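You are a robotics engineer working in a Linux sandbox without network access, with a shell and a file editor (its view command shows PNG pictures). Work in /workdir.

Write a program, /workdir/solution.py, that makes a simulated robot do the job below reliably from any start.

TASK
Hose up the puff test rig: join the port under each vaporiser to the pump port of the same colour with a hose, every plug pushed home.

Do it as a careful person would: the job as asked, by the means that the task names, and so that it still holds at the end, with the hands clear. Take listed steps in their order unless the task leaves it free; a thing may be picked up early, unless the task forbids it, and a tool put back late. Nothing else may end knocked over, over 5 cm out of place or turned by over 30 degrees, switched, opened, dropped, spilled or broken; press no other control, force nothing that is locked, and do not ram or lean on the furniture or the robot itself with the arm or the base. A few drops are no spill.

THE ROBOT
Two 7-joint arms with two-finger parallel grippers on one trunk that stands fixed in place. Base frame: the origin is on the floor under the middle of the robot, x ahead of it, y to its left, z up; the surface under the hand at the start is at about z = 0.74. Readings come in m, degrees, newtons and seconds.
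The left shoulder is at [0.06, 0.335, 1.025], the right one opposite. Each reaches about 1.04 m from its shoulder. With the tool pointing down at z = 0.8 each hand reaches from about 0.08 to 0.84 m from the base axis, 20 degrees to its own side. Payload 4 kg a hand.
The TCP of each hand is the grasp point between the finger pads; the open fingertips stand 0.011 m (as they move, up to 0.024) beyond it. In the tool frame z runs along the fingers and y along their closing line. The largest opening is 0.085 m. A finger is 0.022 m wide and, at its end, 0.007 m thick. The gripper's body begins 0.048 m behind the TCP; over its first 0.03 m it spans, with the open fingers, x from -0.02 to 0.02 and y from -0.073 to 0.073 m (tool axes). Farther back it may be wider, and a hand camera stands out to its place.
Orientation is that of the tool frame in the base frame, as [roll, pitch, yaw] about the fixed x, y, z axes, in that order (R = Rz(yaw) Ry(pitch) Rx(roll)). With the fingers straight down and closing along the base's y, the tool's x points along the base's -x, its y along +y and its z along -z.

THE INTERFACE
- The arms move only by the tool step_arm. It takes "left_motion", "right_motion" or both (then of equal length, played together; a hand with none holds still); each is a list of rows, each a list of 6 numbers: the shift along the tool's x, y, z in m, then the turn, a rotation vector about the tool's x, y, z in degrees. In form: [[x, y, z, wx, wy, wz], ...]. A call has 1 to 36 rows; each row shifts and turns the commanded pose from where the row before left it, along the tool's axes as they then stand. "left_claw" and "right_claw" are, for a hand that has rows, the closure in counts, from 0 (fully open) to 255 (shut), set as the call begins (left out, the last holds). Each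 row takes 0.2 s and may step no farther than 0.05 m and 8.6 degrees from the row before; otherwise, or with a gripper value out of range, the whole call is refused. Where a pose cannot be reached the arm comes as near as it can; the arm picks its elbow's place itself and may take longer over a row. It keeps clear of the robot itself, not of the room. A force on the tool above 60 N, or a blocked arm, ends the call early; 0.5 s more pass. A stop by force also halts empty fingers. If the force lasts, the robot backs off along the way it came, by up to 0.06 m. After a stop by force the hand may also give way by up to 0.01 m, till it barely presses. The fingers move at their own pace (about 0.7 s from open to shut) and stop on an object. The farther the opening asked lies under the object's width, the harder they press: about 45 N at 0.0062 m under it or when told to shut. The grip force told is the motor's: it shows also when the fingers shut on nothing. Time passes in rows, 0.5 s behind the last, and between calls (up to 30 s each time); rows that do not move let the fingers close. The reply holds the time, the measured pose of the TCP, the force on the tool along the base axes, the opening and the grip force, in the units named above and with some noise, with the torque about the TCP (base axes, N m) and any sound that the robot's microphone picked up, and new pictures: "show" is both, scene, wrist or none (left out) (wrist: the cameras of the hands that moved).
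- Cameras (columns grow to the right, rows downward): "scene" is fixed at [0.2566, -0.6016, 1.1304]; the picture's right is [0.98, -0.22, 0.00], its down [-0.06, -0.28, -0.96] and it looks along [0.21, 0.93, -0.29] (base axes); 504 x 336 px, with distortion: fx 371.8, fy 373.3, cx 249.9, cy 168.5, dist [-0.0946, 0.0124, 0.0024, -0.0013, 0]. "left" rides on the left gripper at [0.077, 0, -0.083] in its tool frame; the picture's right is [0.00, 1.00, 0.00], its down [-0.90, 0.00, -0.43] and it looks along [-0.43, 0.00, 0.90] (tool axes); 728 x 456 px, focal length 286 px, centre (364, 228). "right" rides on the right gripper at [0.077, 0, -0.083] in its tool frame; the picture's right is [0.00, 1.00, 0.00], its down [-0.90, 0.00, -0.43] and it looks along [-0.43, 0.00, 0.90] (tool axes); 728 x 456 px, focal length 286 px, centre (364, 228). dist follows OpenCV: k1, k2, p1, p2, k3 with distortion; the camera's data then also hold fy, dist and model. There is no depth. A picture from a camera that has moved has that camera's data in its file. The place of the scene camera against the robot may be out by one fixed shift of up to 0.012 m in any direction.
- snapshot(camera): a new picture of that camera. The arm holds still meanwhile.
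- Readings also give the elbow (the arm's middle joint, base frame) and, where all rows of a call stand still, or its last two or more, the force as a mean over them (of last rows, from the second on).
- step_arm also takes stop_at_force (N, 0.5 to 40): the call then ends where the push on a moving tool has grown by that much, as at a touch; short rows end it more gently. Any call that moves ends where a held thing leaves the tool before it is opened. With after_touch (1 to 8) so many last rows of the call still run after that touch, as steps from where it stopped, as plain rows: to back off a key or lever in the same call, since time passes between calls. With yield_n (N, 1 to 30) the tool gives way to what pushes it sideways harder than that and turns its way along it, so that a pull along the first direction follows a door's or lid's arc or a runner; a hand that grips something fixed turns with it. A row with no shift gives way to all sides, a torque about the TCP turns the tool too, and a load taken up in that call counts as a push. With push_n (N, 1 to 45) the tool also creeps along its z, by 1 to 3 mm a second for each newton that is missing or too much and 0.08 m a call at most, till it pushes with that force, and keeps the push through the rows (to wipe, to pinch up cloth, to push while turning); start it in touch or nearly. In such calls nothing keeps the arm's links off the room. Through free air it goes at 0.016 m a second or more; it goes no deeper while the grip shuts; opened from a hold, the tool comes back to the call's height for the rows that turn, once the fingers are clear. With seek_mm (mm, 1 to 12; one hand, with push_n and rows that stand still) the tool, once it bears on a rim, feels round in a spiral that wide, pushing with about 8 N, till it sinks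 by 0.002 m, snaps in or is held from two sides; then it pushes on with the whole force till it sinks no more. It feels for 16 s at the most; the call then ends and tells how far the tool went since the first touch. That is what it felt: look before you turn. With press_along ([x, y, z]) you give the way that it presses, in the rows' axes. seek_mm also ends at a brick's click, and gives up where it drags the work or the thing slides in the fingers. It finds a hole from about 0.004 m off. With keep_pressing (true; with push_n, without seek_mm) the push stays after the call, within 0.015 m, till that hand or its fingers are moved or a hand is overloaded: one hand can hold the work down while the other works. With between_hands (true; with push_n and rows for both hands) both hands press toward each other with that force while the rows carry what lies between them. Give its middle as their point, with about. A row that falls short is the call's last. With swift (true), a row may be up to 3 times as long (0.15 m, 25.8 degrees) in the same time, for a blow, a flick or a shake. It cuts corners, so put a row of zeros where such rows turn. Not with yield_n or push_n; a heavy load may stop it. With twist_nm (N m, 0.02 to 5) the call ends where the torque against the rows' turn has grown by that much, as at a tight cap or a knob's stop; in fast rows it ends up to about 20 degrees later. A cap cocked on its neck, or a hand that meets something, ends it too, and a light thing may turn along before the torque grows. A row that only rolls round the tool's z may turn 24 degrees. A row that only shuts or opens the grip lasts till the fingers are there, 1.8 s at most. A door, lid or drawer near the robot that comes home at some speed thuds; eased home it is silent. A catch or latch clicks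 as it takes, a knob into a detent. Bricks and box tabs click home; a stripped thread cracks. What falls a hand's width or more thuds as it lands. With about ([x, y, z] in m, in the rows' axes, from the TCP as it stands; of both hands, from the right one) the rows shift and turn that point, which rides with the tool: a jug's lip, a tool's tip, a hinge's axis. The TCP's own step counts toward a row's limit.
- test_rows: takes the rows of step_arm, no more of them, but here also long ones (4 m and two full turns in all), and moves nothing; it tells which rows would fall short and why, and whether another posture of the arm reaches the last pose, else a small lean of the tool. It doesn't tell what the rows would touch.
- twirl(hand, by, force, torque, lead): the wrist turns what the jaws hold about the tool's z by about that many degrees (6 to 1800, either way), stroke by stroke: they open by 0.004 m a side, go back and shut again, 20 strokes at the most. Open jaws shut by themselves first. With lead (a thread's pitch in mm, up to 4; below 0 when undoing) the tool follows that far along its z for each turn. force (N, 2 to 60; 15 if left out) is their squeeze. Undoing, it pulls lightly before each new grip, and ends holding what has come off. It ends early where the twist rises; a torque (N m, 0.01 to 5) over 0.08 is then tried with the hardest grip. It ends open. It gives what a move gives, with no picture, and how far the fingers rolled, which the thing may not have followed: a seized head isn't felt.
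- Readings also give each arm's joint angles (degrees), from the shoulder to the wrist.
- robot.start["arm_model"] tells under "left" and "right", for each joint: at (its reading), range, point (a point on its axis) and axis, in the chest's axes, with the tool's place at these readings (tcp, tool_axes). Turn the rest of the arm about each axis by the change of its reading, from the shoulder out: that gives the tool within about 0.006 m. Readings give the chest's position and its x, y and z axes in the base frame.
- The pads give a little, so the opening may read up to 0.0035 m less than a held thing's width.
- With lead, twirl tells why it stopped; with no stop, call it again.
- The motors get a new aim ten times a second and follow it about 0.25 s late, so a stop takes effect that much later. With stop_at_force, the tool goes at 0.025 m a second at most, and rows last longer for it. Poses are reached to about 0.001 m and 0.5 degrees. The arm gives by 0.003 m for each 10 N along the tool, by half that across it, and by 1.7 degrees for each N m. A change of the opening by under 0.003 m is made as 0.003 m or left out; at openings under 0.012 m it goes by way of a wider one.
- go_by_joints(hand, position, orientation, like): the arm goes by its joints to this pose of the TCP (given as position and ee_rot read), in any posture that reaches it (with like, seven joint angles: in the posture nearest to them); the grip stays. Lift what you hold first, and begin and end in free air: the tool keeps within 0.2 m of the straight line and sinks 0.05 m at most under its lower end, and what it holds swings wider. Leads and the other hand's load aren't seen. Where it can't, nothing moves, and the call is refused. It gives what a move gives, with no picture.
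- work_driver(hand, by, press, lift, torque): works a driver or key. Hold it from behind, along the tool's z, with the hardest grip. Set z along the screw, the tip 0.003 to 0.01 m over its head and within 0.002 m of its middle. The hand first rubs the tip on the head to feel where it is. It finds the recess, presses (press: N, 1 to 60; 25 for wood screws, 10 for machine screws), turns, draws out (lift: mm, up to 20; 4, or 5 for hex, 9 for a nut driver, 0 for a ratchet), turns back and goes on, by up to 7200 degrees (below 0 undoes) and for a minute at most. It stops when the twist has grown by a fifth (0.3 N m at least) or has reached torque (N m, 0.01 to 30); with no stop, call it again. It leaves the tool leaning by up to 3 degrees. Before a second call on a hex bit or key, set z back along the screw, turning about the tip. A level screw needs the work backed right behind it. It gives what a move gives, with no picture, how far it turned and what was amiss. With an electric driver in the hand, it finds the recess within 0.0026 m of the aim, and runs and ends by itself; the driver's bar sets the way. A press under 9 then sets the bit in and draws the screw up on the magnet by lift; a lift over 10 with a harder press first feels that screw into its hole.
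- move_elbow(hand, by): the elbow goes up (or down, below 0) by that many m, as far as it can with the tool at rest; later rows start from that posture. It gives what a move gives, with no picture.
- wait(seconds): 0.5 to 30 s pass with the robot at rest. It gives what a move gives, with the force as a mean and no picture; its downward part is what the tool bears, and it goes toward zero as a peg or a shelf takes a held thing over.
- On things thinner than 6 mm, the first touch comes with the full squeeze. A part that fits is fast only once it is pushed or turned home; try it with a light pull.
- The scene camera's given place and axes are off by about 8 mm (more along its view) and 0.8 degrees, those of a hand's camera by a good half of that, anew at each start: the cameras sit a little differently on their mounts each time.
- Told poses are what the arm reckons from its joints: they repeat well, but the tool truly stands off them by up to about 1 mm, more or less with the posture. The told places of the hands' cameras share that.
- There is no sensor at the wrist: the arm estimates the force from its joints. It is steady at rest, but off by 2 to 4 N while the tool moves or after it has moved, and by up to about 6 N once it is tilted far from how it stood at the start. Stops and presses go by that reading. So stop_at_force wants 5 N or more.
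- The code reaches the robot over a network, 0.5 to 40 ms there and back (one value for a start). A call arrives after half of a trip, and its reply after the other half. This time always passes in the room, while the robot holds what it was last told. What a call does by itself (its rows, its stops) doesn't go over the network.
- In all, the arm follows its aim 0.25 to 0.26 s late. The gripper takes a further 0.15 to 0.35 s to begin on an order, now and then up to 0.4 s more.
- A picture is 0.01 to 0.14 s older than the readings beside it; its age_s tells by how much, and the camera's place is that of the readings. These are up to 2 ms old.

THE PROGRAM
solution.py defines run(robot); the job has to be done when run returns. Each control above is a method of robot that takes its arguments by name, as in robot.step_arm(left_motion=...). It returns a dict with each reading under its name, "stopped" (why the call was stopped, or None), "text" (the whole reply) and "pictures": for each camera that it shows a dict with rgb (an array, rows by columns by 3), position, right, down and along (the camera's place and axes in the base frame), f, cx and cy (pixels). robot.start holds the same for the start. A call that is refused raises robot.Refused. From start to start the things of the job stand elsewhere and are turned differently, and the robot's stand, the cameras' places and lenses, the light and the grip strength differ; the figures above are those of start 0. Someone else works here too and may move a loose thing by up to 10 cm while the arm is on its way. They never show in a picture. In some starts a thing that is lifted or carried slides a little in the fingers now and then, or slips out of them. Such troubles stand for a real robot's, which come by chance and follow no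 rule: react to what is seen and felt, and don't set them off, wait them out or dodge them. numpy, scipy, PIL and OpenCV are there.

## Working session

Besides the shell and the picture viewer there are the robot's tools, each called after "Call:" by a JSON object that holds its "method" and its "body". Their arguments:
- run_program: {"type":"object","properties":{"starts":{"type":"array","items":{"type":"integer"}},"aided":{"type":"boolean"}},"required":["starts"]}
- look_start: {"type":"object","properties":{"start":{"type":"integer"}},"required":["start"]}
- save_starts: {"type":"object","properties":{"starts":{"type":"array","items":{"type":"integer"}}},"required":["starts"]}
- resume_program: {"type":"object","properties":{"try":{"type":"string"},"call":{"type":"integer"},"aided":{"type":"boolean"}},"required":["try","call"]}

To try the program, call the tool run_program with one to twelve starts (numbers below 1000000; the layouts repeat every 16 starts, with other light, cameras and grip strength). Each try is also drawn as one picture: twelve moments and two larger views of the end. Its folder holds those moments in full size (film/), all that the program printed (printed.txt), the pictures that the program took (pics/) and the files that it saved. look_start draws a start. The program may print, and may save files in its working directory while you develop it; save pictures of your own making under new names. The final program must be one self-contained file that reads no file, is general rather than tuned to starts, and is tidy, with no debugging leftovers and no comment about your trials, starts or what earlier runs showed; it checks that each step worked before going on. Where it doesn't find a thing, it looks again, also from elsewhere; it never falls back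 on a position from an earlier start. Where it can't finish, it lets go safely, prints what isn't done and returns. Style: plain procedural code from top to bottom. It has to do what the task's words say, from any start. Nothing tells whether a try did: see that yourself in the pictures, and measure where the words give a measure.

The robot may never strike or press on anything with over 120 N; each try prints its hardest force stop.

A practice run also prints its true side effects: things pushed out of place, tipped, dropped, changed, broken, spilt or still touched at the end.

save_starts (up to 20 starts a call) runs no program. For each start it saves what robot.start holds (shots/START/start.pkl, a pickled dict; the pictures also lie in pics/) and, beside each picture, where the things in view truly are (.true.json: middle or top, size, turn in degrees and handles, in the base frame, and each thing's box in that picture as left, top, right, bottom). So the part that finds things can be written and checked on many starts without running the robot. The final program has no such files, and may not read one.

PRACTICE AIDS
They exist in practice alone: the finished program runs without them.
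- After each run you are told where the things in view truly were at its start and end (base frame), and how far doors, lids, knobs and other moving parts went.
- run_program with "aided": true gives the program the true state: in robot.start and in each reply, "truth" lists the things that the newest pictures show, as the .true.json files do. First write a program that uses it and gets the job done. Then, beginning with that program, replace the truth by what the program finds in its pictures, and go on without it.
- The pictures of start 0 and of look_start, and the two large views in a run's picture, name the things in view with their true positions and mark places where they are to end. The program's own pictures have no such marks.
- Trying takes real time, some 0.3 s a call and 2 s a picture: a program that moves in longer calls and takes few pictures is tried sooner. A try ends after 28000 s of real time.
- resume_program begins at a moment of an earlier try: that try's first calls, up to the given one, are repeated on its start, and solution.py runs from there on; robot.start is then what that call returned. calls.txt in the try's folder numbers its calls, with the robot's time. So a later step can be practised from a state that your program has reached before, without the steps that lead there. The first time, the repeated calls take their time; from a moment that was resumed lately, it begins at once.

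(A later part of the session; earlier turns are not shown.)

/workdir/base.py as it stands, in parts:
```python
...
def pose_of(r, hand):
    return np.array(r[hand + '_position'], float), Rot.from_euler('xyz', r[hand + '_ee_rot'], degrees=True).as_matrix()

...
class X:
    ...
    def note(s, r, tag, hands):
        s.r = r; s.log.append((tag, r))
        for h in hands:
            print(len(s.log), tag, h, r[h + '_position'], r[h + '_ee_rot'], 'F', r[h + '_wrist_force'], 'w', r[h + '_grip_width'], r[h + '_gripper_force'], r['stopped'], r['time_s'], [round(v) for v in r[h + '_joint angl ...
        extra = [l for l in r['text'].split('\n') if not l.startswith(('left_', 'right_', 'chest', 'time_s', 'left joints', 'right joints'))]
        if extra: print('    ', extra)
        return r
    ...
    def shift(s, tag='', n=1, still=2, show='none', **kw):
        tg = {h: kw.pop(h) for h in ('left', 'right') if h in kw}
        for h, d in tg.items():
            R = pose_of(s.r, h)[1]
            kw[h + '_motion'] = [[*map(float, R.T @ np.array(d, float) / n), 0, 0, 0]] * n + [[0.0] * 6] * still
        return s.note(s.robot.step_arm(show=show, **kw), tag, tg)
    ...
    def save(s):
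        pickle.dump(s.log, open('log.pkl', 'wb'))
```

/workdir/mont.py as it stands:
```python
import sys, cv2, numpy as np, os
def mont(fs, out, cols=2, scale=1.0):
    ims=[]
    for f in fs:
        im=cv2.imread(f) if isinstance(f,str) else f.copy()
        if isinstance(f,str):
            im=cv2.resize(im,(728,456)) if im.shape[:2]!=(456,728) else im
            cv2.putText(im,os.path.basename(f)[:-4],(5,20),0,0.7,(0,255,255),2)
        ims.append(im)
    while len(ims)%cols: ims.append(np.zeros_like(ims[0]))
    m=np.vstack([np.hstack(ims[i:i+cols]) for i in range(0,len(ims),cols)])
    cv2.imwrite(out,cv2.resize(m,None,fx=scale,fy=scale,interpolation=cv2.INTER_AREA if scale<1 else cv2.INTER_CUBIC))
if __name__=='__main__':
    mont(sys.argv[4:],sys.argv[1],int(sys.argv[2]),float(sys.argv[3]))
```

Call:
{"method": "run_program", "body": {"starts": [0]}}

```text
start 0: the program ran to its end; ended at 54 s after 19 calls; force stops 0; side effects: w hose3 a is still touched; w hose3 b is still touched; picture: runs/003_start0/film.png
truly, at the start (base frame, m): silicone hose middle [0.352, 0.159, 0.743]; hose plug middle [0.359, 0.376, 0.746], turned -74.0 degrees; hose plug middle [0.345, -0.058, 0.746], turned 117.0 degrees; silicone hose middle [0.397, 0.236, 0.743]; hose plug middle [0.424, 0.451, 0.746], turned 38.0 degrees; hose plug middle [0.372, 0.021, 0.746], turned -164.0 degrees; silicone hose middle [0.442, 0.143, 0.743]; hose plug middle [0.466, 0.36, 0.746], turned -125.0 degrees; hose plug middle [0.405, -0.07, 0.746], turned 45.0 degrees; silicone hose middle [0.483, 0.24, 0.743]; hose plug middle [0.511, 0.456, 0.746], turned -81.0 degrees; hose plug middle [0.455, 0.024, 0.746], turned 110.0 degrees; silicone hose middle [0.548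, 0.134, 0.743]; hose plug middle [0.531, 0.351, 0.746], turned -69.0 degrees; hose plug middle [0.565, -0.083, 0.746], turned 118.0 degrees; red tape gun middle [0.508, 0.589, 0.769], turned 10.0 degrees
truly, at the end (base frame, m): silicone hose middle [0.352, 0.159, 0.743]; hose plug middle [0.359, 0.376, 0.746], turned -74.0 degrees; hose plug middle [0.345, -0.058, 0.746], turned 117.0 degrees; silicone hose middle [0.397, 0.236, 0.743]; hose plug middle [0.424, 0.451, 0.746], turned 48.0 degrees; hose plug middle [0.372, 0.021, 0.746], turned -164.0 degrees; silicone hose middle [0.442, 0.143, 0.743]; hose plug middle [0.466, 0.36, 0.746], turned -126.0 degrees; hose plug middle [0.405, -0.07, 0.746], turned 44.0 degrees; silicone hose middle [0.45, 0.174, 0.765]; hose plug middle [0.548, 0.293, 0.783], turned -93.0 degrees; hose plug middle [0.547, 0.048, 0.783], turned 10.0 degrees; silicone hose middle [0.548, 0.134, 0.743]; hose plug middle [0.531, 0.351, 0.746], turned -69.0 degrees; hose plug middle [0.565, -0.083, 0.746], turned 118.0 degrees; red tape gun middle [0.508, 0.589, 0.769], turned 10.0 degrees
.032, 0.766] [-180.0, 19.7, 82.0] F [-0.7, -0.5, 0.7] w 0.0255 0.0 stopped in row 6 (right hand): the force on the tool changed by as much as was asked; the commanded pose now lies on the row's line, as far along as the tool got 40.6 [56, 60, 16, 66, -2, 71, 37]
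     ["stopped in row 6 (right hand): the force on the tool changed by as much as was asked; the commanded pose now lies on the row's line, as far along as the tool got"]
13 touch left [0.5105, 0.4481, 0.766] [-179.8, 20.1, -97.7] F [-1.5, -2.3, 0.3] w 0.0249 0.1 stopped in row 6 (left hand): the force on the tool changed by as much as was asked; the commanded pose now lies on the row's line, as far along as the tool got 42.4 [12, 44, 21, 109, 13, 25, 88]
     ["stopped in row 6 (left hand): the force on the tool changed by as much as was asked; the commanded pose now lies on the row's line, as far along as the tool got"]
14 rest left [0.5103, 0.4484, 0.766] [-179.8, 20.2, -97.6] F [-1.7, -1.7, -0.3] w 0.0252 0.0 None 43.5 [12, 44, 21, 109, 13, 25, 88]
14 rest right [0.456, 0.032, 0.766] [-180.0, 19.7, 82.0] F [-0.4, -0.6, 0.0] w 0.0255 0.0 None 43.5 [56, 60, 16, 66, -2, 71, 37]
15 place left [0.5091, 0.4486, 0.7668] [-179.8, 20.1, -98.2] F [-1.0, -0.9, -1.4] w 0.0252 0.1 None 44.6 [12, 44, 21, 110, 14, 25, 89]
15 place right [0.456, 0.0323, 0.767] [-180.0, 19.7, 82.0] F [-0.5, -1.0, -0.5] w 0.0255 0.2 None 44.6 [56, 60, 16, 66, -2, 72, 38]
16 shut left [0.5091, 0.4486, 0.7668] [-179.8, 20.2, -98.2] F [-1.1, -0.8, -1.3] w 0.0151 44.6 None 46.8 [12, 44, 21, 110, 14, 25, 89]
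16 shut right [0.4561, 0.0326, 0.7673] [-180.0, 20.2, 82.0] F [-0.6, -0.8, 0.3] w 0.0148 44.4 None 46.8 [56, 60, 16, 65, -2, 72, 37]
17 lift left [0.5088, 0.4483, 0.8464] [-179.8, 20.2, -98.2] F [-1.5, -2.9, 0.8] w 0.0148 44.2 None 48.9 [12, 34, 20, 107, 15, 37, 91]
17 lift right [0.4562, 0.0322, 0.8467] [-180.0, 20.2, 82.0] F [-0.6, -0.5, -1.0] w 0.0148 44.7 None 48.9 [56, 54, 16, 62, -1, 81, 38]
18 turn left [0.5013, 0.2936, 0.8406] [-179.6, 19.9, -179.7] F [-2.7, -1.0, 0.5] w 0.0151 44.7 None 52.6 [-4, 26, -12, 124, 37, 12, 138]
18 turn right [0.4996, 0.0477, 0.8393] [179.8, 20.2, 179.8] F [-1.3, 1.1, -0.1] w 0.0148 44.9 None 52.6 [47, 41, -2, 93, 28, 36, 110]
19 front left [0.5399, 0.2928, 0.8038] [179.9, 20.1, -179.9] F [-1.1, -2.0, 1.5] w 0.0151 44.8 None 54.0 [1, 34, -6, 119, 40, 9, 136]
19 front right [0.5397, 0.048, 0.8041] [-180.0, 19.8, -180.0] F [-1.8, -0.1, -0.9] w 0.0148 45.0 None 54.0 [43, 47, -3, 87, 29, 35, 113]
```

```bash
cd /workdir; head -22 runs/003_start0/printed.txt | cut -c1-200; P=runs/003_start0/pics; ls $P | grep png | tr '\n' ' '; cat > ml.py <<'EOF'
import sys,pickle,cv2
from mont import mont
run=sys.argv[1]; log=pickle.load(open(f'runs/{run}/log.pkl','rb'))
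ims=[]
for a in sys.argv[4:]:
    i=int(a[:-1]); cam={'l':'left','r':'right','s':'scene'}[a[-1]]
    im=cv2.resize(log[i-1][1]['pictures'][cam]['rgb'][...,::-1].copy(),(728,456))
    cv2.putText(im,a+' '+log[i-1][0],(5,20),0,0.7,(0,255,255),2); ims.append(im)
mont(ims,'v/a.png',int(sys.argv[2]),float(sys.argv[3]))
EOF
python3 ml.py 003_start0 2 1 16r 16l 17r 17s 19r 19l
```

```text
1 joints left [0.47, 0.33, 1.0006] [-179.7, 10.0, -179.7] F [-0.5, -3.3, -0.7] w 0.0851 0.0 None 17.2 [-25, 12, -29, 105, 8, 55, 173]
2 joints right [0.4696, -0.05, 1.0001] [-179.8, 9.8, -180.0] F [-1.6, 0.2, 0.9] w 0.0851 0.0 None 19.4 [18, 26, -30, 87, 22, 65, 127]
3 cal left [0.5003, 0.3108, 0.8591] [179.6, -10.1, -165.2] F [-1.4, -0.3, -0.7] w 0.0851 0.1 None 21.5 [-13, 39, -23, 92, 12, 61, 152]
3 cal right [0.5007, 0.0307, 0.8601] [179.7, -9.7, 170.3] F [-0.2, -1.3, 0.1] w 0.0851 0.0 None 21.5 [22, 53, -29, 65, 16, 72, 123]
4 cal left [0.5298, 0.3096, 0.8203] [179.8, 10.3, 159.9] F [-1.2, -0.6, 0.8] w 0.0851 0.0 None 23.8 [-26, 40, -39, 109, 40, 34, 163]
4 cal right [0.5297, 0.0298, 0.8201] [179.7, 9.7, -155.3] F [-0.8, -0.8, -0.1] w 0.0851 0.1 None 23.8 [22, 49, -30, 83, 34, 47, 141]
5 cal left [0.5303, 0.3104, 0.81] [-179.7, 34.7, -164.7] F [-2.2, -3.1, -0.4] w 0.0851 0.0 None 26.5 [40, 39, 39, 134, 21, -20, 128]
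5 cal right [0.5302, 0.0295, 0.8101] [179.9, 35.2, 169.9] F [0.2, 0.0, 1.2] w 0.0851 0.1 None 26.5 [66, 47, 21, 98, 40, 25, 82]
6 cal left [0.5298, 0.3101, 0.8197] [179.9, 10.5, -130.1] F [-0.3, -2.2, 0.2] w 0.0851 0.1 None 28.8 [15, 35, 10, 106, 5, 33, 119]
6 cal right [0.5304, 0.0305, 0.8202] [-179.9, 10.2, 135.2] F [-0.4, 0.1, -0.6] w 0.0851 0.0 None 28.8 [44, 50, 2, 72, 10, 57, 87]
7 cal left [0.4501, 0.3096, 0.8208] [-179.7, 24.8, -164.7] F [0.1, -1.6, 0.4] w 0.0851 0.1 None 31.1 [34, 28, 30, 139, 27, -7, 127]
7 cal right [0.4494, 0.0308, 0.82] [179.9, 25.0, 169.8] F [-0.3, -0.3, 0.9] w 0.0851 0.1 None 31.1 [62, 40, 10, 102, 33, 32, 87]
8 cal left [0.5297, 0.3094, 0.8002] [179.9, 15.1, -165.3] F [0.2, -0.6, -0.3] w 0.0851 0.1 None 32.9 [2, 35, -5, 116, 29, 18, 133]
8 cal right [0.5308, 0.0289, 0.7997] [-179.8, 15.0, 170.1] F [-0.8, 0.2, 0.0] w 0.0851 0.0 None 32.9 [41, 48, -5, 85, 24, 41, 109]
9 up left [0.5003, 0.4005, 0.8697] [-179.8, 19.9, -134.8] F [-1.4, -2.7, -1.1] w 0.0851 0.1 None 34.8 [8, 24, 11, 118, 22, 25, 116]
9 up right [0.4489, 0.0003, 0.8697] [179.9, 20.0, 135.0] F [-0.5, 0.3, 0.3] w 0.0851 0.0 None 34.8 [58, 39, 9, 89, 18, 56, 74]
10 above left [0.5095, 0.4479, 0.7956] [179.7, 19.9, -98.3] F [-1.8, -2.7, -0.8] w 0.0252 0.0 None 37.3 [12, 40, 20, 109, 13, 30, 90]
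10 above right [0.4571, 0.032, 0.7957] [180.0, 20.2, 82.0] F [-0.2, -1.0, 0.7] w 0.0255 0.0 None 37.3 [55, 58, 15, 64, -1, 75, 37]
11 down left [0.5095, 0.4486, 0.7716] [-179.8, 20.2, -97.6] F [-0.1, -1.5, 0.8] w 0.0252 0.0 None 38.9 [12, 43, 21, 110, 13, 26, 89]
11 down right [0.4556, 0.0323, 0.7716] [-180.0, 19.7, 82.0] F [-0.3, -0.1, 0.5] w 0.0255 0.0 None 38.9 [56, 60, 16, 66, -2, 72, 38]
12 touch right [0.4559, 0.032, 0.766] [-180.0, 19.7, 82.0] F [-0.7, -0.5, 0.7] w 0.0255 0.0 stopped in row 6 (right hand): the force on the tool changed by as much as was asked; the commanded pose now
     ["stopped in row 6 (right hand): the force on the tool changed by as much as was asked; the commanded pose now lies on the row's line, as far along as the tool got"]
000_left.png 000_right.png 000_scene.png 004_left.png 004_right.png 005_left.png 005_right.png 007_left.png 007_right.png 008_left.png 008_right.png 009_left.png 009_right.png 011_left.png 011_right.png 013_left.png 013_right.png 013_scene.png 014_left.png 014_right.png 019_left.png 019_right.png 020_left.png 020_right.png 021_left.png 021_right.png 021_scene.png 022_left.png 022_right.png 022_scene.png 023_left.png 023_right.png 023_scene.png 
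```

View /workdir/v/a.png

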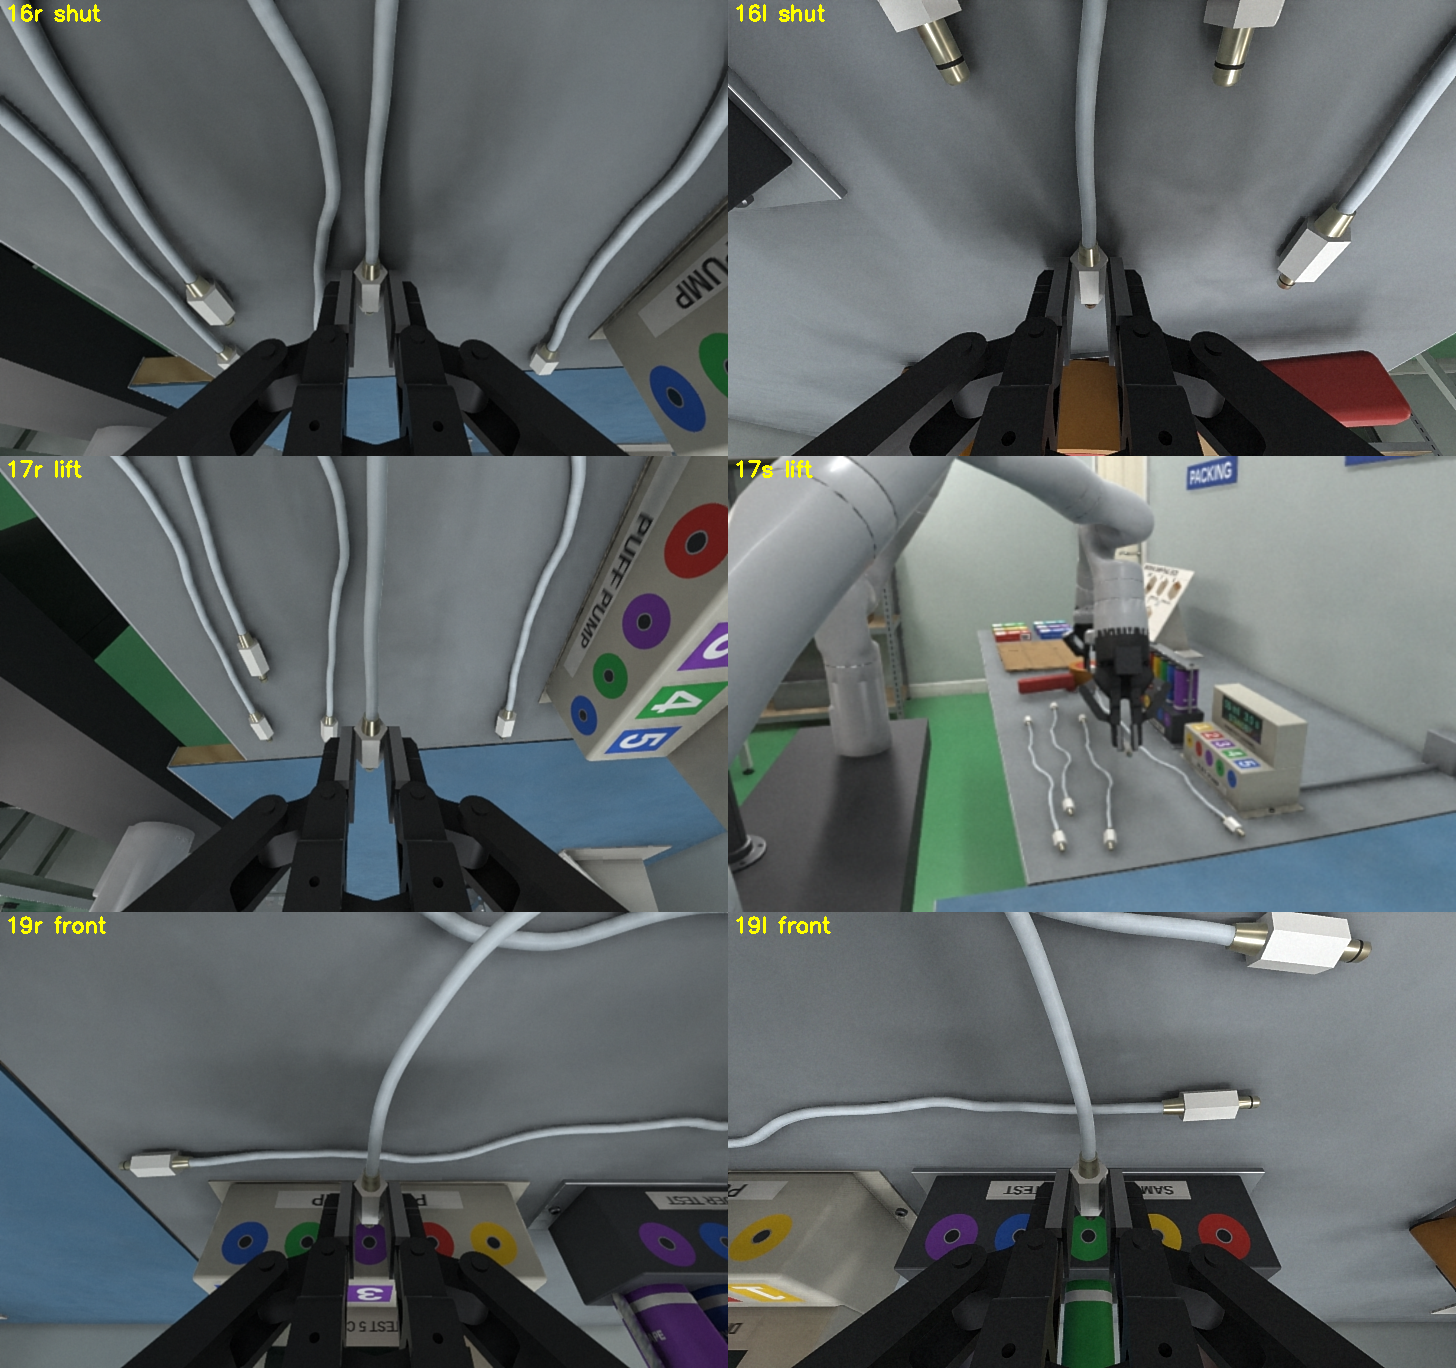

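View /workdir/runs/003_start0/film.png

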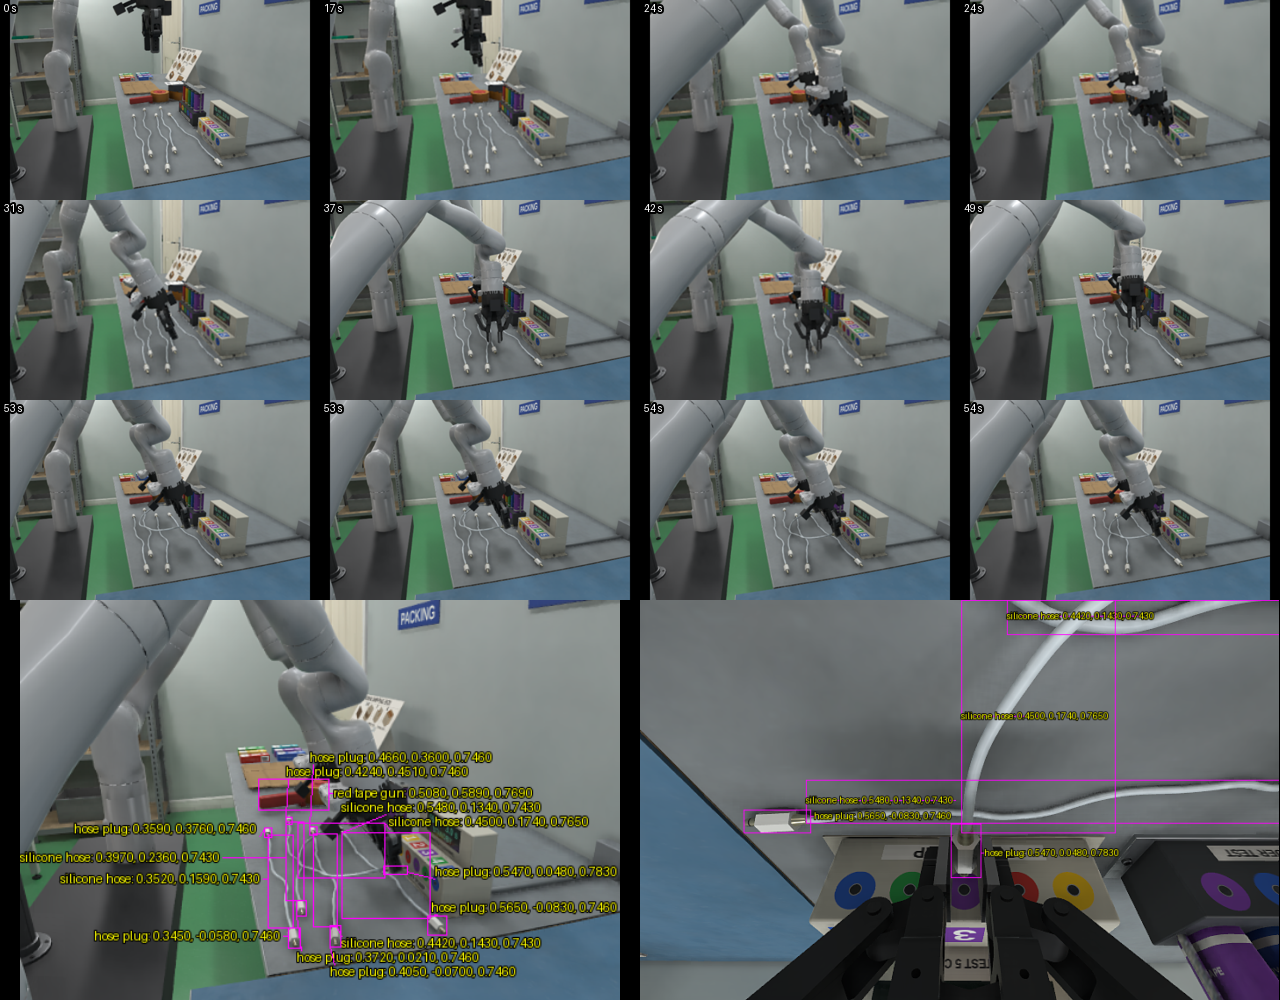

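```bash
cd /workdir; cat > t1.py <<'EOF'
import pickle, numpy as np, cv2, sys
from base import *
from scipy.optimize import least_squares
log=[r for t,r in pickle.load(open(sys.argv[1]+'/log.pkl','rb')) if t=='cal']
HUES={'red':0,'yellow':46,'green':140,'blue':220,'purple':275}
def discs(pic):
    rgb=pic['rgb'].astype(np.float32)/255
    hsv=cv2.cvtColor(cv2.GaussianBlur(rgb,(0,0),0.7),cv2.COLOR_RGB2HSV)
    chroma=hsv[...,1]*hsv[...,2]
    out=[]
    for name,h in HUES.items():
        d=np.abs((hsv[...,0]-h+180)%360-180)
        m=((d<24)&(hsv[...,1]>0.42)&(hsv[...,2]>0.18)).astype(np.uint8)
        cs,hi=cv2.findContours(m,cv2.RETR_CCOMP,cv2.CHAIN_APPROX_NONE)
        for i,c in enumerate(cs):
            if hi[0][i][3]>=0 or len(c)<20: continue
            hull=cv2.convexHull(c)
            (x,y),(a,b),an=cv2.fitEllipse(c)
            if abs(cv2.contourArea(c)/(np.pi*a*b/4)-1)>0.02 or a<12: continue
            yy,xx=np.mgrid[:m.shape[0],:m.shape[1]]
            ca,sa=np.cos(np.radians(an)),np.sin(np.radians(an))
            rr=np.hypot(((xx-x)*ca+(yy-y)*sa)/a,(-(xx-x)*sa+(yy-y)*ca)/b)*2
            ref=np.median(chroma[(rr>0.55)&(rr<0.8)])
            if np.median(chroma[rr<0.2])>0.5*ref: continue
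            w=np.clip((0.8*ref-chroma)/(0.5*ref),0,1)*(rr<0.6)
            hx,hy=(w*xx).sum()/w.sum(),(w*yy).sum()/w.sum()
            out.append((name,x,y,a,b,hx,hy,0,0))
    return out
def ray(pic,u,v):
    return pic['along']+pic['right']*(u-pic['cx'])/pic['f']+pic['down']*(v-pic['cy'])/pic['f']
np.set_printoptions(precision=4,suppress=True,linewidth=200)
for hand in ['right','left']:
    obs=[]
    for r in log:
        if hand in r['pictures']:
            pic=r['pictures'][hand]
            for d in discs(pic):
                q=ray(pic,d[5],d[6]); P=pic['position']+q*(0.785-pic['position'][2])/q[2]
                obs.append((pic,(d[0],'pump' if P[1]<0.17 else 'rack'),d[5],d[6],d))
    keys=sorted(set(o[1] for o in obs)); keys=[k for k in keys if sum(o[1]==k for o in obs)>2]
    obs=[o for o in obs if o[1] in keys]
    for wf in [1e-6,1]:
      def res(x):
        out=[]
        for pic,k,u,v,d in obs:
            C=np.array([pic['right'],pic['down'],pic['along']]).T
            P=x[8+3*keys.index(k):][:3]
            c=Rot.from_rotvec(x[:3]).as_matrix().T@(C.T@(P-pic['position'])-x[3:6])
            g=pic['f']*(1+x[6]+x[7]*(c[0]**2+c[1]**2)/c[2]**2)
            out+= [g*c[0]/c[2]+pic['cx']-0.5-u,g*c[1]/c[2]+pic['cy']-0.5-v]
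        return np.array(out+list(x[:3]/0.03)+list(x[3:6]/0.02)+list(x[6:8]/wf))
      x0=np.r_[np.zeros(8),np.tile([0.65,0.15,0.785],len(keys))]
      s=least_squares(res,x0,loss='soft_l1')
      print(hand,len(obs),'rms',np.sqrt(np.mean(s.fun**2)),np.degrees(s.x[:3]),s.x[3:8])
      cov=np.linalg.inv(s.jac.T@s.jac)*0.3**2; print(np.sqrt(np.diag(cov))[:11])
      print([(k[0][0]+k[1][0],s.x[8+3*i:][:3].round(4).tolist()) for i,k in enumerate(keys)])
    for r in log:
        p,R=pose_of(r,hand); pic=r['pictures'][hand]
        print(R.T@(pic['position']-p),R.T@pic['along'],pic['age_s'],sum(o[0] is pic for o in obs),s.fun[:2*len(obs)].reshape(-1,2)[[o[0] is pic for o in obs]].mean(0))
EOF
python3 t1.py runs/003_start0
```

```text
right 24 rms 16.824545774701075 [ 0.1245 -0.2015 -0.4383] [-0.0026 -0.0044 -0.0102 -0.     -0.    ]
[0.0014 0.0022 0.0022 0.0005 0.0005 0.0008 0.     0.     0.0004 0.0004 0.0004]
[('bp', [0.5898, -0.0237, 0.7854]), ('gp', [0.5896, 0.0126, 0.7856]), ('pp', [0.5898, 0.0487, 0.7851]), ('rp', [0.5896, 0.0848, 0.7851]), ('yp', [0.5897, 0.1212, 0.7848])]
right 24 rms 16.824032277290318 [ 0.1789 -0.2123 -0.4353] [-0.0026 -0.0043 -0.0096 -0.0024 -0.0046]
[0.0035 0.0023 0.0022 0.0005 0.0006 0.0017 0.0099 0.0088 0.0004 0.0004 0.0004]
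[('bp', [0.5899, -0.0238, 0.7853]), ('gp', [0.5896, 0.0126, 0.7855]), ('pp', [0.5897, 0.0486, 0.7851]), ('rp', [0.5896, 0.0848, 0.7851]), ('yp', [0.5898, 0.1212, 0.7848])]
[ 0.0763  0.     -0.0833] [-0.4308 -0.0007  0.9024] 0.087 4 [ 0.2681 -0.0696]
[ 0.0762  0.0001 -0.0834] [-0.4295 -0.0008  0.9031] 0.08 4 [ 0.0249 -0.0156]
[ 0.076   0.0003 -0.0829] [-0.4297 -0.0002  0.903 ] 0.082 5 [ -3.8562 -24.7513]
[ 0.0766  0.0004 -0.0833] [-0.431   0.0002  0.9024] 0.075 4 [0.0191 0.0432]
[ 0.0762  0.0003 -0.083 ] [-0.4306 -0.0001  0.9026] 0.101 3 [-0.2654  0.0178]
[ 0.0766  0.0004 -0.0832] [-0.4303 -0.0008  0.9027] 0.082 4 [-0.0122  0.1447]
left 20 rms 0.1433123088718841 [-0.0472  0.0432 -0.2552] [ 0.0008  0.0018  0.0045 -0.      0.    ]
[0.0014 0.0022 0.002  0.0005 0.0004 0.0007 0.     0.     0.0004 0.0003 0.0004]
[('gr', [0.5886, 0.2926, 0.7832]), ('pr', [0.5884, 0.2202, 0.7836]), ('rr', [0.5886, 0.3652, 0.7828]), ('yr', [0.5886, 0.3288, 0.783])]
left 20 rms 0.13651145431552492 [ 0.0996  0.0739 -0.2722] [ 0.0008  0.0021  0.0054 -0.0084  0.0015]
[0.0034 0.0023 0.002  0.0005 0.0005 0.0017 0.0096 0.0084 0.0004 0.0003 0.0004]
[('gr', [0.5886, 0.2927, 0.7831]), ('pr', [0.5883, 0.2204, 0.7836]), ('rr', [0.5887, 0.3653, 0.7827]), ('yr', [0.5886, 0.329, 0.7829])]
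[ 0.0767  0.0005 -0.0825] [-0.4305 -0.0002  0.9026] 0.072 3 [-0.3378  0.0224]
[ 0.0769  0.0004 -0.0825] [-0.4297 -0.0012  0.9031] 0.098 3 [ 0.0113 -0.0772]
[ 0.077   0.0003 -0.0825] [-0.43    0.0003  0.9029] 0.101 4 [-0.0531  0.0322]
[ 0.0766  0.0004 -0.0825] [-0.4293 -0.0017  0.9032] 0.093 3 [ 0.0142 -0.0277]
[ 0.0769  0.0003 -0.0821] [-0.4299 -0.0003  0.9029] 0.086 3 [0.2226 0.0754]
[ 0.0769  0.0003 -0.0825] [-0.4295 -0.0013  0.903 ] 0.1 4 [ 0.1181 -0.0112]
```

```bash
cd /workdir; cat base.py > solution.py; cat >> solution.py <<'EOF'

def run(robot):
    x = X(robot)
    x.shift('near', right=[0.014, 0.0003, 0.0015], left=[0.014, 0.0, 0.0005], n=3, show='wrist')
    for i in range(16):
        r = x.shift('in', right=[0.0015, 0, 0], n=1, still=2, show='wrist' if i % 4 == 3 else 'none')
        if r['right_wrist_force'][0] < -35: break
    x.shift('back', right=[-0.002, 0, 0], n=1, show='wrist')
    x.shift('back', right=[-0.002, 0, 0], n=1)
    x.shift('back', right=[-0.002, 0, 0], n=1)
    x.shift('off', left=[0.0, 0.002, 0.002], n=1)
    x.shift('touch', left=[0.015, 0, 0], n=10, still=0, stop_at_force=6, show='wrist')
    R = pose_of(x.r, 'left')[1]
    r = robot.step_arm(left_motion=[[0.0] * 6] * 4, push_n=30, seek_mm=5, press_along=list(R.T @ [1, 0, 0]), show='both')
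    x.note(r, 'seek', ['left'])
    x.shift('rest', left=[0, 0, 0])
    x.shift('open', left=[0, 0, 0], right=[0, 0, 0], left_claw=185, right_claw=185, still=3)
    x.shift('away', left=[-0.01, 0, 0.04], right=[-0.01, 0, 0.04], n=4, show='both')
    x.save()
EOF
```

```text
(no output)
```

Call:
{"method": "resume_program", "body": {"try": "003_start0", "call": 19}}

```text
start 0: the program ran to its end; ended at 91 s after 26 calls; force stops 0; side effects: none; picture: runs/004_start0/film.png
truly, at the start (base frame, m): silicone hose middle [0.352, 0.159, 0.743]; hose plug middle [0.359, 0.376, 0.746], turned -74.0 degrees; hose plug middle [0.345, -0.058, 0.746], turned 117.0 degrees; silicone hose middle [0.397, 0.236, 0.743]; hose plug middle [0.424, 0.451, 0.746], turned 38.0 degrees; hose plug middle [0.372, 0.021, 0.746], turned -164.0 degrees; silicone hose middle [0.442, 0.143, 0.743]; hose plug middle [0.466, 0.36, 0.746], turned -125.0 degrees; hose plug middle [0.405, -0.07, 0.746], turned 45.0 degrees; silicone hose middle [0.483, 0.24, 0.743]; hose plug middle [0.511, 0.456, 0.746], turned -81.0 degrees; hose plug middle [0.455, 0.024, 0.746], turned 110.0 degrees; silicone hose middle [0.548, 0.134, 0.743]; hose plug middle [0.531, 0.351, 0.746], turned -69.0 degrees; hose plug middle [0.565, -0.083, 0.746], turned 118.0 degrees; red tape gun middle [0.508, 0.589, 0.769], turned 10.0 degrees
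truly, at the end (base frame, m): silicone hose middle [0.352, 0.159, 0.743]; hose plug middle [0.359, 0.376, 0.746], turned -74.0 degrees; hose plug middle [0.345, -0.058, 0.746], turned 117.0 degrees; silicone hose middle [0.397, 0.236, 0.743]; hose plug middle [0.424, 0.451, 0.746], turned 47.0 degrees; hose plug middle [0.372, 0.021, 0.746], turned -164.0 degrees; silicone hose middle [0.442, 0.143, 0.743]; hose plug middle [0.466, 0.36, 0.746], turned -126.0 degrees; hose plug middle [0.405, -0.07, 0.746], turned 44.0 degrees; silicone hose middle [0.477, 0.175, 0.768]; hose plug middle [0.577, 0.292, 0.786], turned -26.0 degrees; hose plug middle [0.573, 0.048, 0.785], turned 60.0 degrees; silicone hose middle [0.548, 0.134, 0.743]; hose plug middle [0.531, 0.351, 0.746], turned -69.0 degrees; hose plug middle [0.565, -0.083, 0.746], turned 118.0 degrees; red tape gun middle [0.508, 0.589, 0.769], turned 10.0 degrees
.9] F [-18.3, -5.1, 3.9] w 0.0148 44.8 None 71.0 [40, 49, -6, 81, 28, 39, 117]
16 in right [0.5658, 0.0486, 0.8063] [-179.5, 18.8, -179.9] F [-20.5, -6.4, 4.7] w 0.0148 44.9 None 72.1 [40, 49, -6, 81, 28, 40, 117]
17 in right [0.5657, 0.0485, 0.8062] [-179.4, 18.6, -179.8] F [-22.2, -6.6, 5.0] w 0.0148 44.8 None 73.2 [40, 49, -6, 81, 28, 40, 117]
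18 back right [0.5656, 0.0485, 0.806] [-179.6, 18.9, -179.9] F [-18.9, -5.5, 3.8] w 0.0148 44.4 None 74.3 [40, 49, -6, 81, 28, 39, 117]
19 back right [0.5656, 0.0485, 0.8059] [-179.6, 19.0, -180.0] F [-15.9, -5.1, 3.0] w 0.0148 44.8 None 75.4 [40, 49, -5, 82, 28, 39, 117]
20 back right [0.5655, 0.0485, 0.8058] [-179.7, 19.2, 180.0] F [-12.8, -4.5, 2.2] w 0.0148 45.9 None 76.5 [40, 49, -5, 82, 28, 39, 116]
21 off left [0.5531, 0.2947, 0.8064] [179.9, 20.1, -179.9] F [-0.7, -3.1, 0.8] w 0.0148 44.4 None 77.6 [-1, 35, -8, 117, 37, 11, 139]
22 touch left [0.5586, 0.2952, 0.8065] [179.8, 19.9, -179.9] F [-2.1, -1.1, 0.4] w 0.0148 44.5 stopped in row 7 (left hand): the force on the tool changed by as much as was asked; the commanded pose now lies on the row's line, as far along as the tool got 79.5 [-2, 35, -9, 115, 37, 12, 140]
     ["stopped in row 7 (left hand): the force on the tool changed by as much as was asked; the commanded pose now lies on the row's line, as far along as the tool got"]
23 seek left [0.5725, 0.292, 0.8066] [179.2, 13.0, 179.7] F [-2.5, -1.5, 0.4] w 0.0148 44.7 stopped in row 4 (left hand): it sank and bears again, or is held from two sides; the commanded pose is now the measured one 86.2 [-8, 39, -20, 105, 33, 28, 146]
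     ['the left tool went since the first touch: [0.0136, -0.0029, 0.0004]', 'heard: snap', 'stopped in row 4 (left hand): it sank and bears again, or is held from two sides; the commanded pose is now the measured one']
24 rest left [0.5725, 0.292, 0.8066] [179.2, 13.0, 179.7] F [-2.1, -1.5, 0.3] w 0.0148 45.0 None 87.3 [-8, 39, -20, 105, 33, 28, 146]
25 open left [0.5727, 0.2919, 0.8066] [179.1, 12.8, 179.7] F [-0.3, -1.5, 1.2] w 0.0235 0.1 None 89.0 [-8, 40, -20, 105, 32, 28, 146]
25 open right [0.5655, 0.0484, 0.8058] [-179.7, 19.2, 180.0] F [-1.5, -0.5, -1.3] w 0.0235 0.0 None 89.0 [40, 49, -5, 82, 28, 39, 116]
26 away left [0.5628, 0.292, 0.8462] [179.1, 12.8, 179.7] F [1.5, -1.6, -1.1] w 0.0235 0.0 None 90.7 [-11, 35, -24, 105, 30, 33, 149]
26 away right [0.5557, 0.0483, 0.8453] [-179.7, 19.2, 180.0] F [-0.5, -0.6, -0.7] w 0.0235 0.1 None 90.7 [40, 45, -7, 82, 27, 43, 117]
```

```bash
cd /workdir; head -20 runs/004_start0/printed.txt | cut -c1-150; python3 ml.py 004_start0 2 1 1r 22l 23l 18r 26r 26l
```

```text
1 near left [0.5531, 0.293, 0.8047] [179.9, 20.1, -179.9] F [-0.2, -1.6, 0.0] w 0.0151 45.1 None 55.5 [0, 35, -8, 117, 37, 11, 139]
1 near right [0.5545, 0.0489, 0.806] [-180.0, 19.8, 180.0] F [-2.2, -0.6, -1.1] w 0.0148 44.9 None 55.5 [42, 48, -4, 84, 28, 37, 114]
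2 in right [0.5553, 0.0486, 0.806] [-180.0, 19.8, 180.0] F [-1.7, -0.7, -1.4] w 0.0148 45.2 None 56.6 [42, 48, -4, 84, 28, 37, 115]
3 in right [0.5565, 0.0484, 0.806] [-180.0, 19.8, 180.0] F [-1.5, -0.7, -1.4] w 0.0148 44.7 None 57.7 [42, 48, -4, 84, 28, 37, 115]
4 in right [0.5581, 0.0483, 0.806] [-180.0, 19.8, 180.0] F [-1.5, -0.3, -1.4] w 0.0148 44.5 None 58.8 [41, 48, -4, 84, 28, 37, 115]
5 in right [0.5598, 0.0482, 0.806] [-180.0, 19.8, 179.9] F [-1.3, -0.8, -1.5] w 0.0148 45.1 None 60.0 [41, 48, -4, 84, 28, 37, 115]
6 in right [0.5604, 0.0482, 0.806] [-179.9, 19.7, 179.9] F [-3.2, -2.0, -0.4] w 0.0148 44.5 None 61.1 [41, 48, -4, 83, 28, 37, 115]
7 in right [0.5608, 0.0483, 0.8061] [-179.9, 19.6, 179.9] F [-5.3, -2.6, 0.1] w 0.0148 44.8 None 62.2 [41, 48, -4, 83, 28, 38, 115]
8 in right [0.5611, 0.0486, 0.8063] [-179.9, 19.5, 180.0] F [-7.4, -2.8, 0.6] w 0.0148 45.0 None 63.3 [41, 48, -5, 83, 28, 38, 116]
9 in right [0.5615, 0.0485, 0.8063] [-179.8, 19.4, -180.0] F [-8.9, -2.8, 1.0] w 0.0148 45.0 None 64.4 [41, 48, -5, 83, 28, 38, 116]
10 in right [0.5622, 0.0484, 0.806] [-179.8, 19.3, -180.0] F [-10.3, -2.6, 1.5] w 0.0148 45.2 None 65.5 [41, 49, -5, 83, 28, 38, 116]
11 in right [0.5626, 0.0485, 0.8061] [-179.7, 19.2, 180.0] F [-11.9, -3.7, 2.4] w 0.0148 44.5 None 66.6 [41, 49, -5, 82, 28, 38, 116]
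12 in right [0.5645, 0.0484, 0.806] [-179.7, 19.2, 180.0] F [-12.1, -3.5, 2.1] w 0.0148 44.7 None 67.7 [40, 49, -5, 82, 28, 39, 116]
13 in right [0.5646, 0.0484, 0.806] [-179.7, 19.1, 180.0] F [-14.0, -4.2, 2.7] w 0.0148 44.6 None 68.8 [40, 49, -5, 82, 28, 39, 116]
14 in right [0.5647, 0.0484, 0.8061] [-179.6, 19.1, 180.0] F [-15.4, -4.5, 3.0] w 0.0148 44.5 None 69.9 [40, 49, -5, 82, 28, 39, 116]
15 in right [0.5653, 0.0485, 0.8063] [-179.6, 18.9, -179.9] F [-18.3, -5.1, 3.9] w 0.0148 44.8 None 71.0 [40, 49, -6, 81, 28, 39, 117]
16 in right [0.5658, 0.0486, 0.8063] [-179.5, 18.8, -179.9] F [-20.5, -6.4, 4.7] w 0.0148 44.9 None 72.1 [40, 49, -6, 81, 28, 40, 117]
17 in right [0.5657, 0.0485, 0.8062] [-179.4, 18.6, -179.8] F [-22.2, -6.6, 5.0] w 0.0148 44.8 None 73.2 [40, 49, -6, 81, 28, 40, 117]
18 back right [0.5656, 0.0485, 0.806] [-179.6, 18.9, -179.9] F [-18.9, -5.5, 3.8] w 0.0148 44.4 None 74.3 [40, 49, -6, 81, 28, 39, 117]
19 back right [0.5656, 0.0485, 0.8059] [-179.6, 19.0, -180.0] F [-15.9, -5.1, 3.0] w 0.0148 44.8 None 75.4 [40, 49, -5, 82, 28, 39, 117]
```

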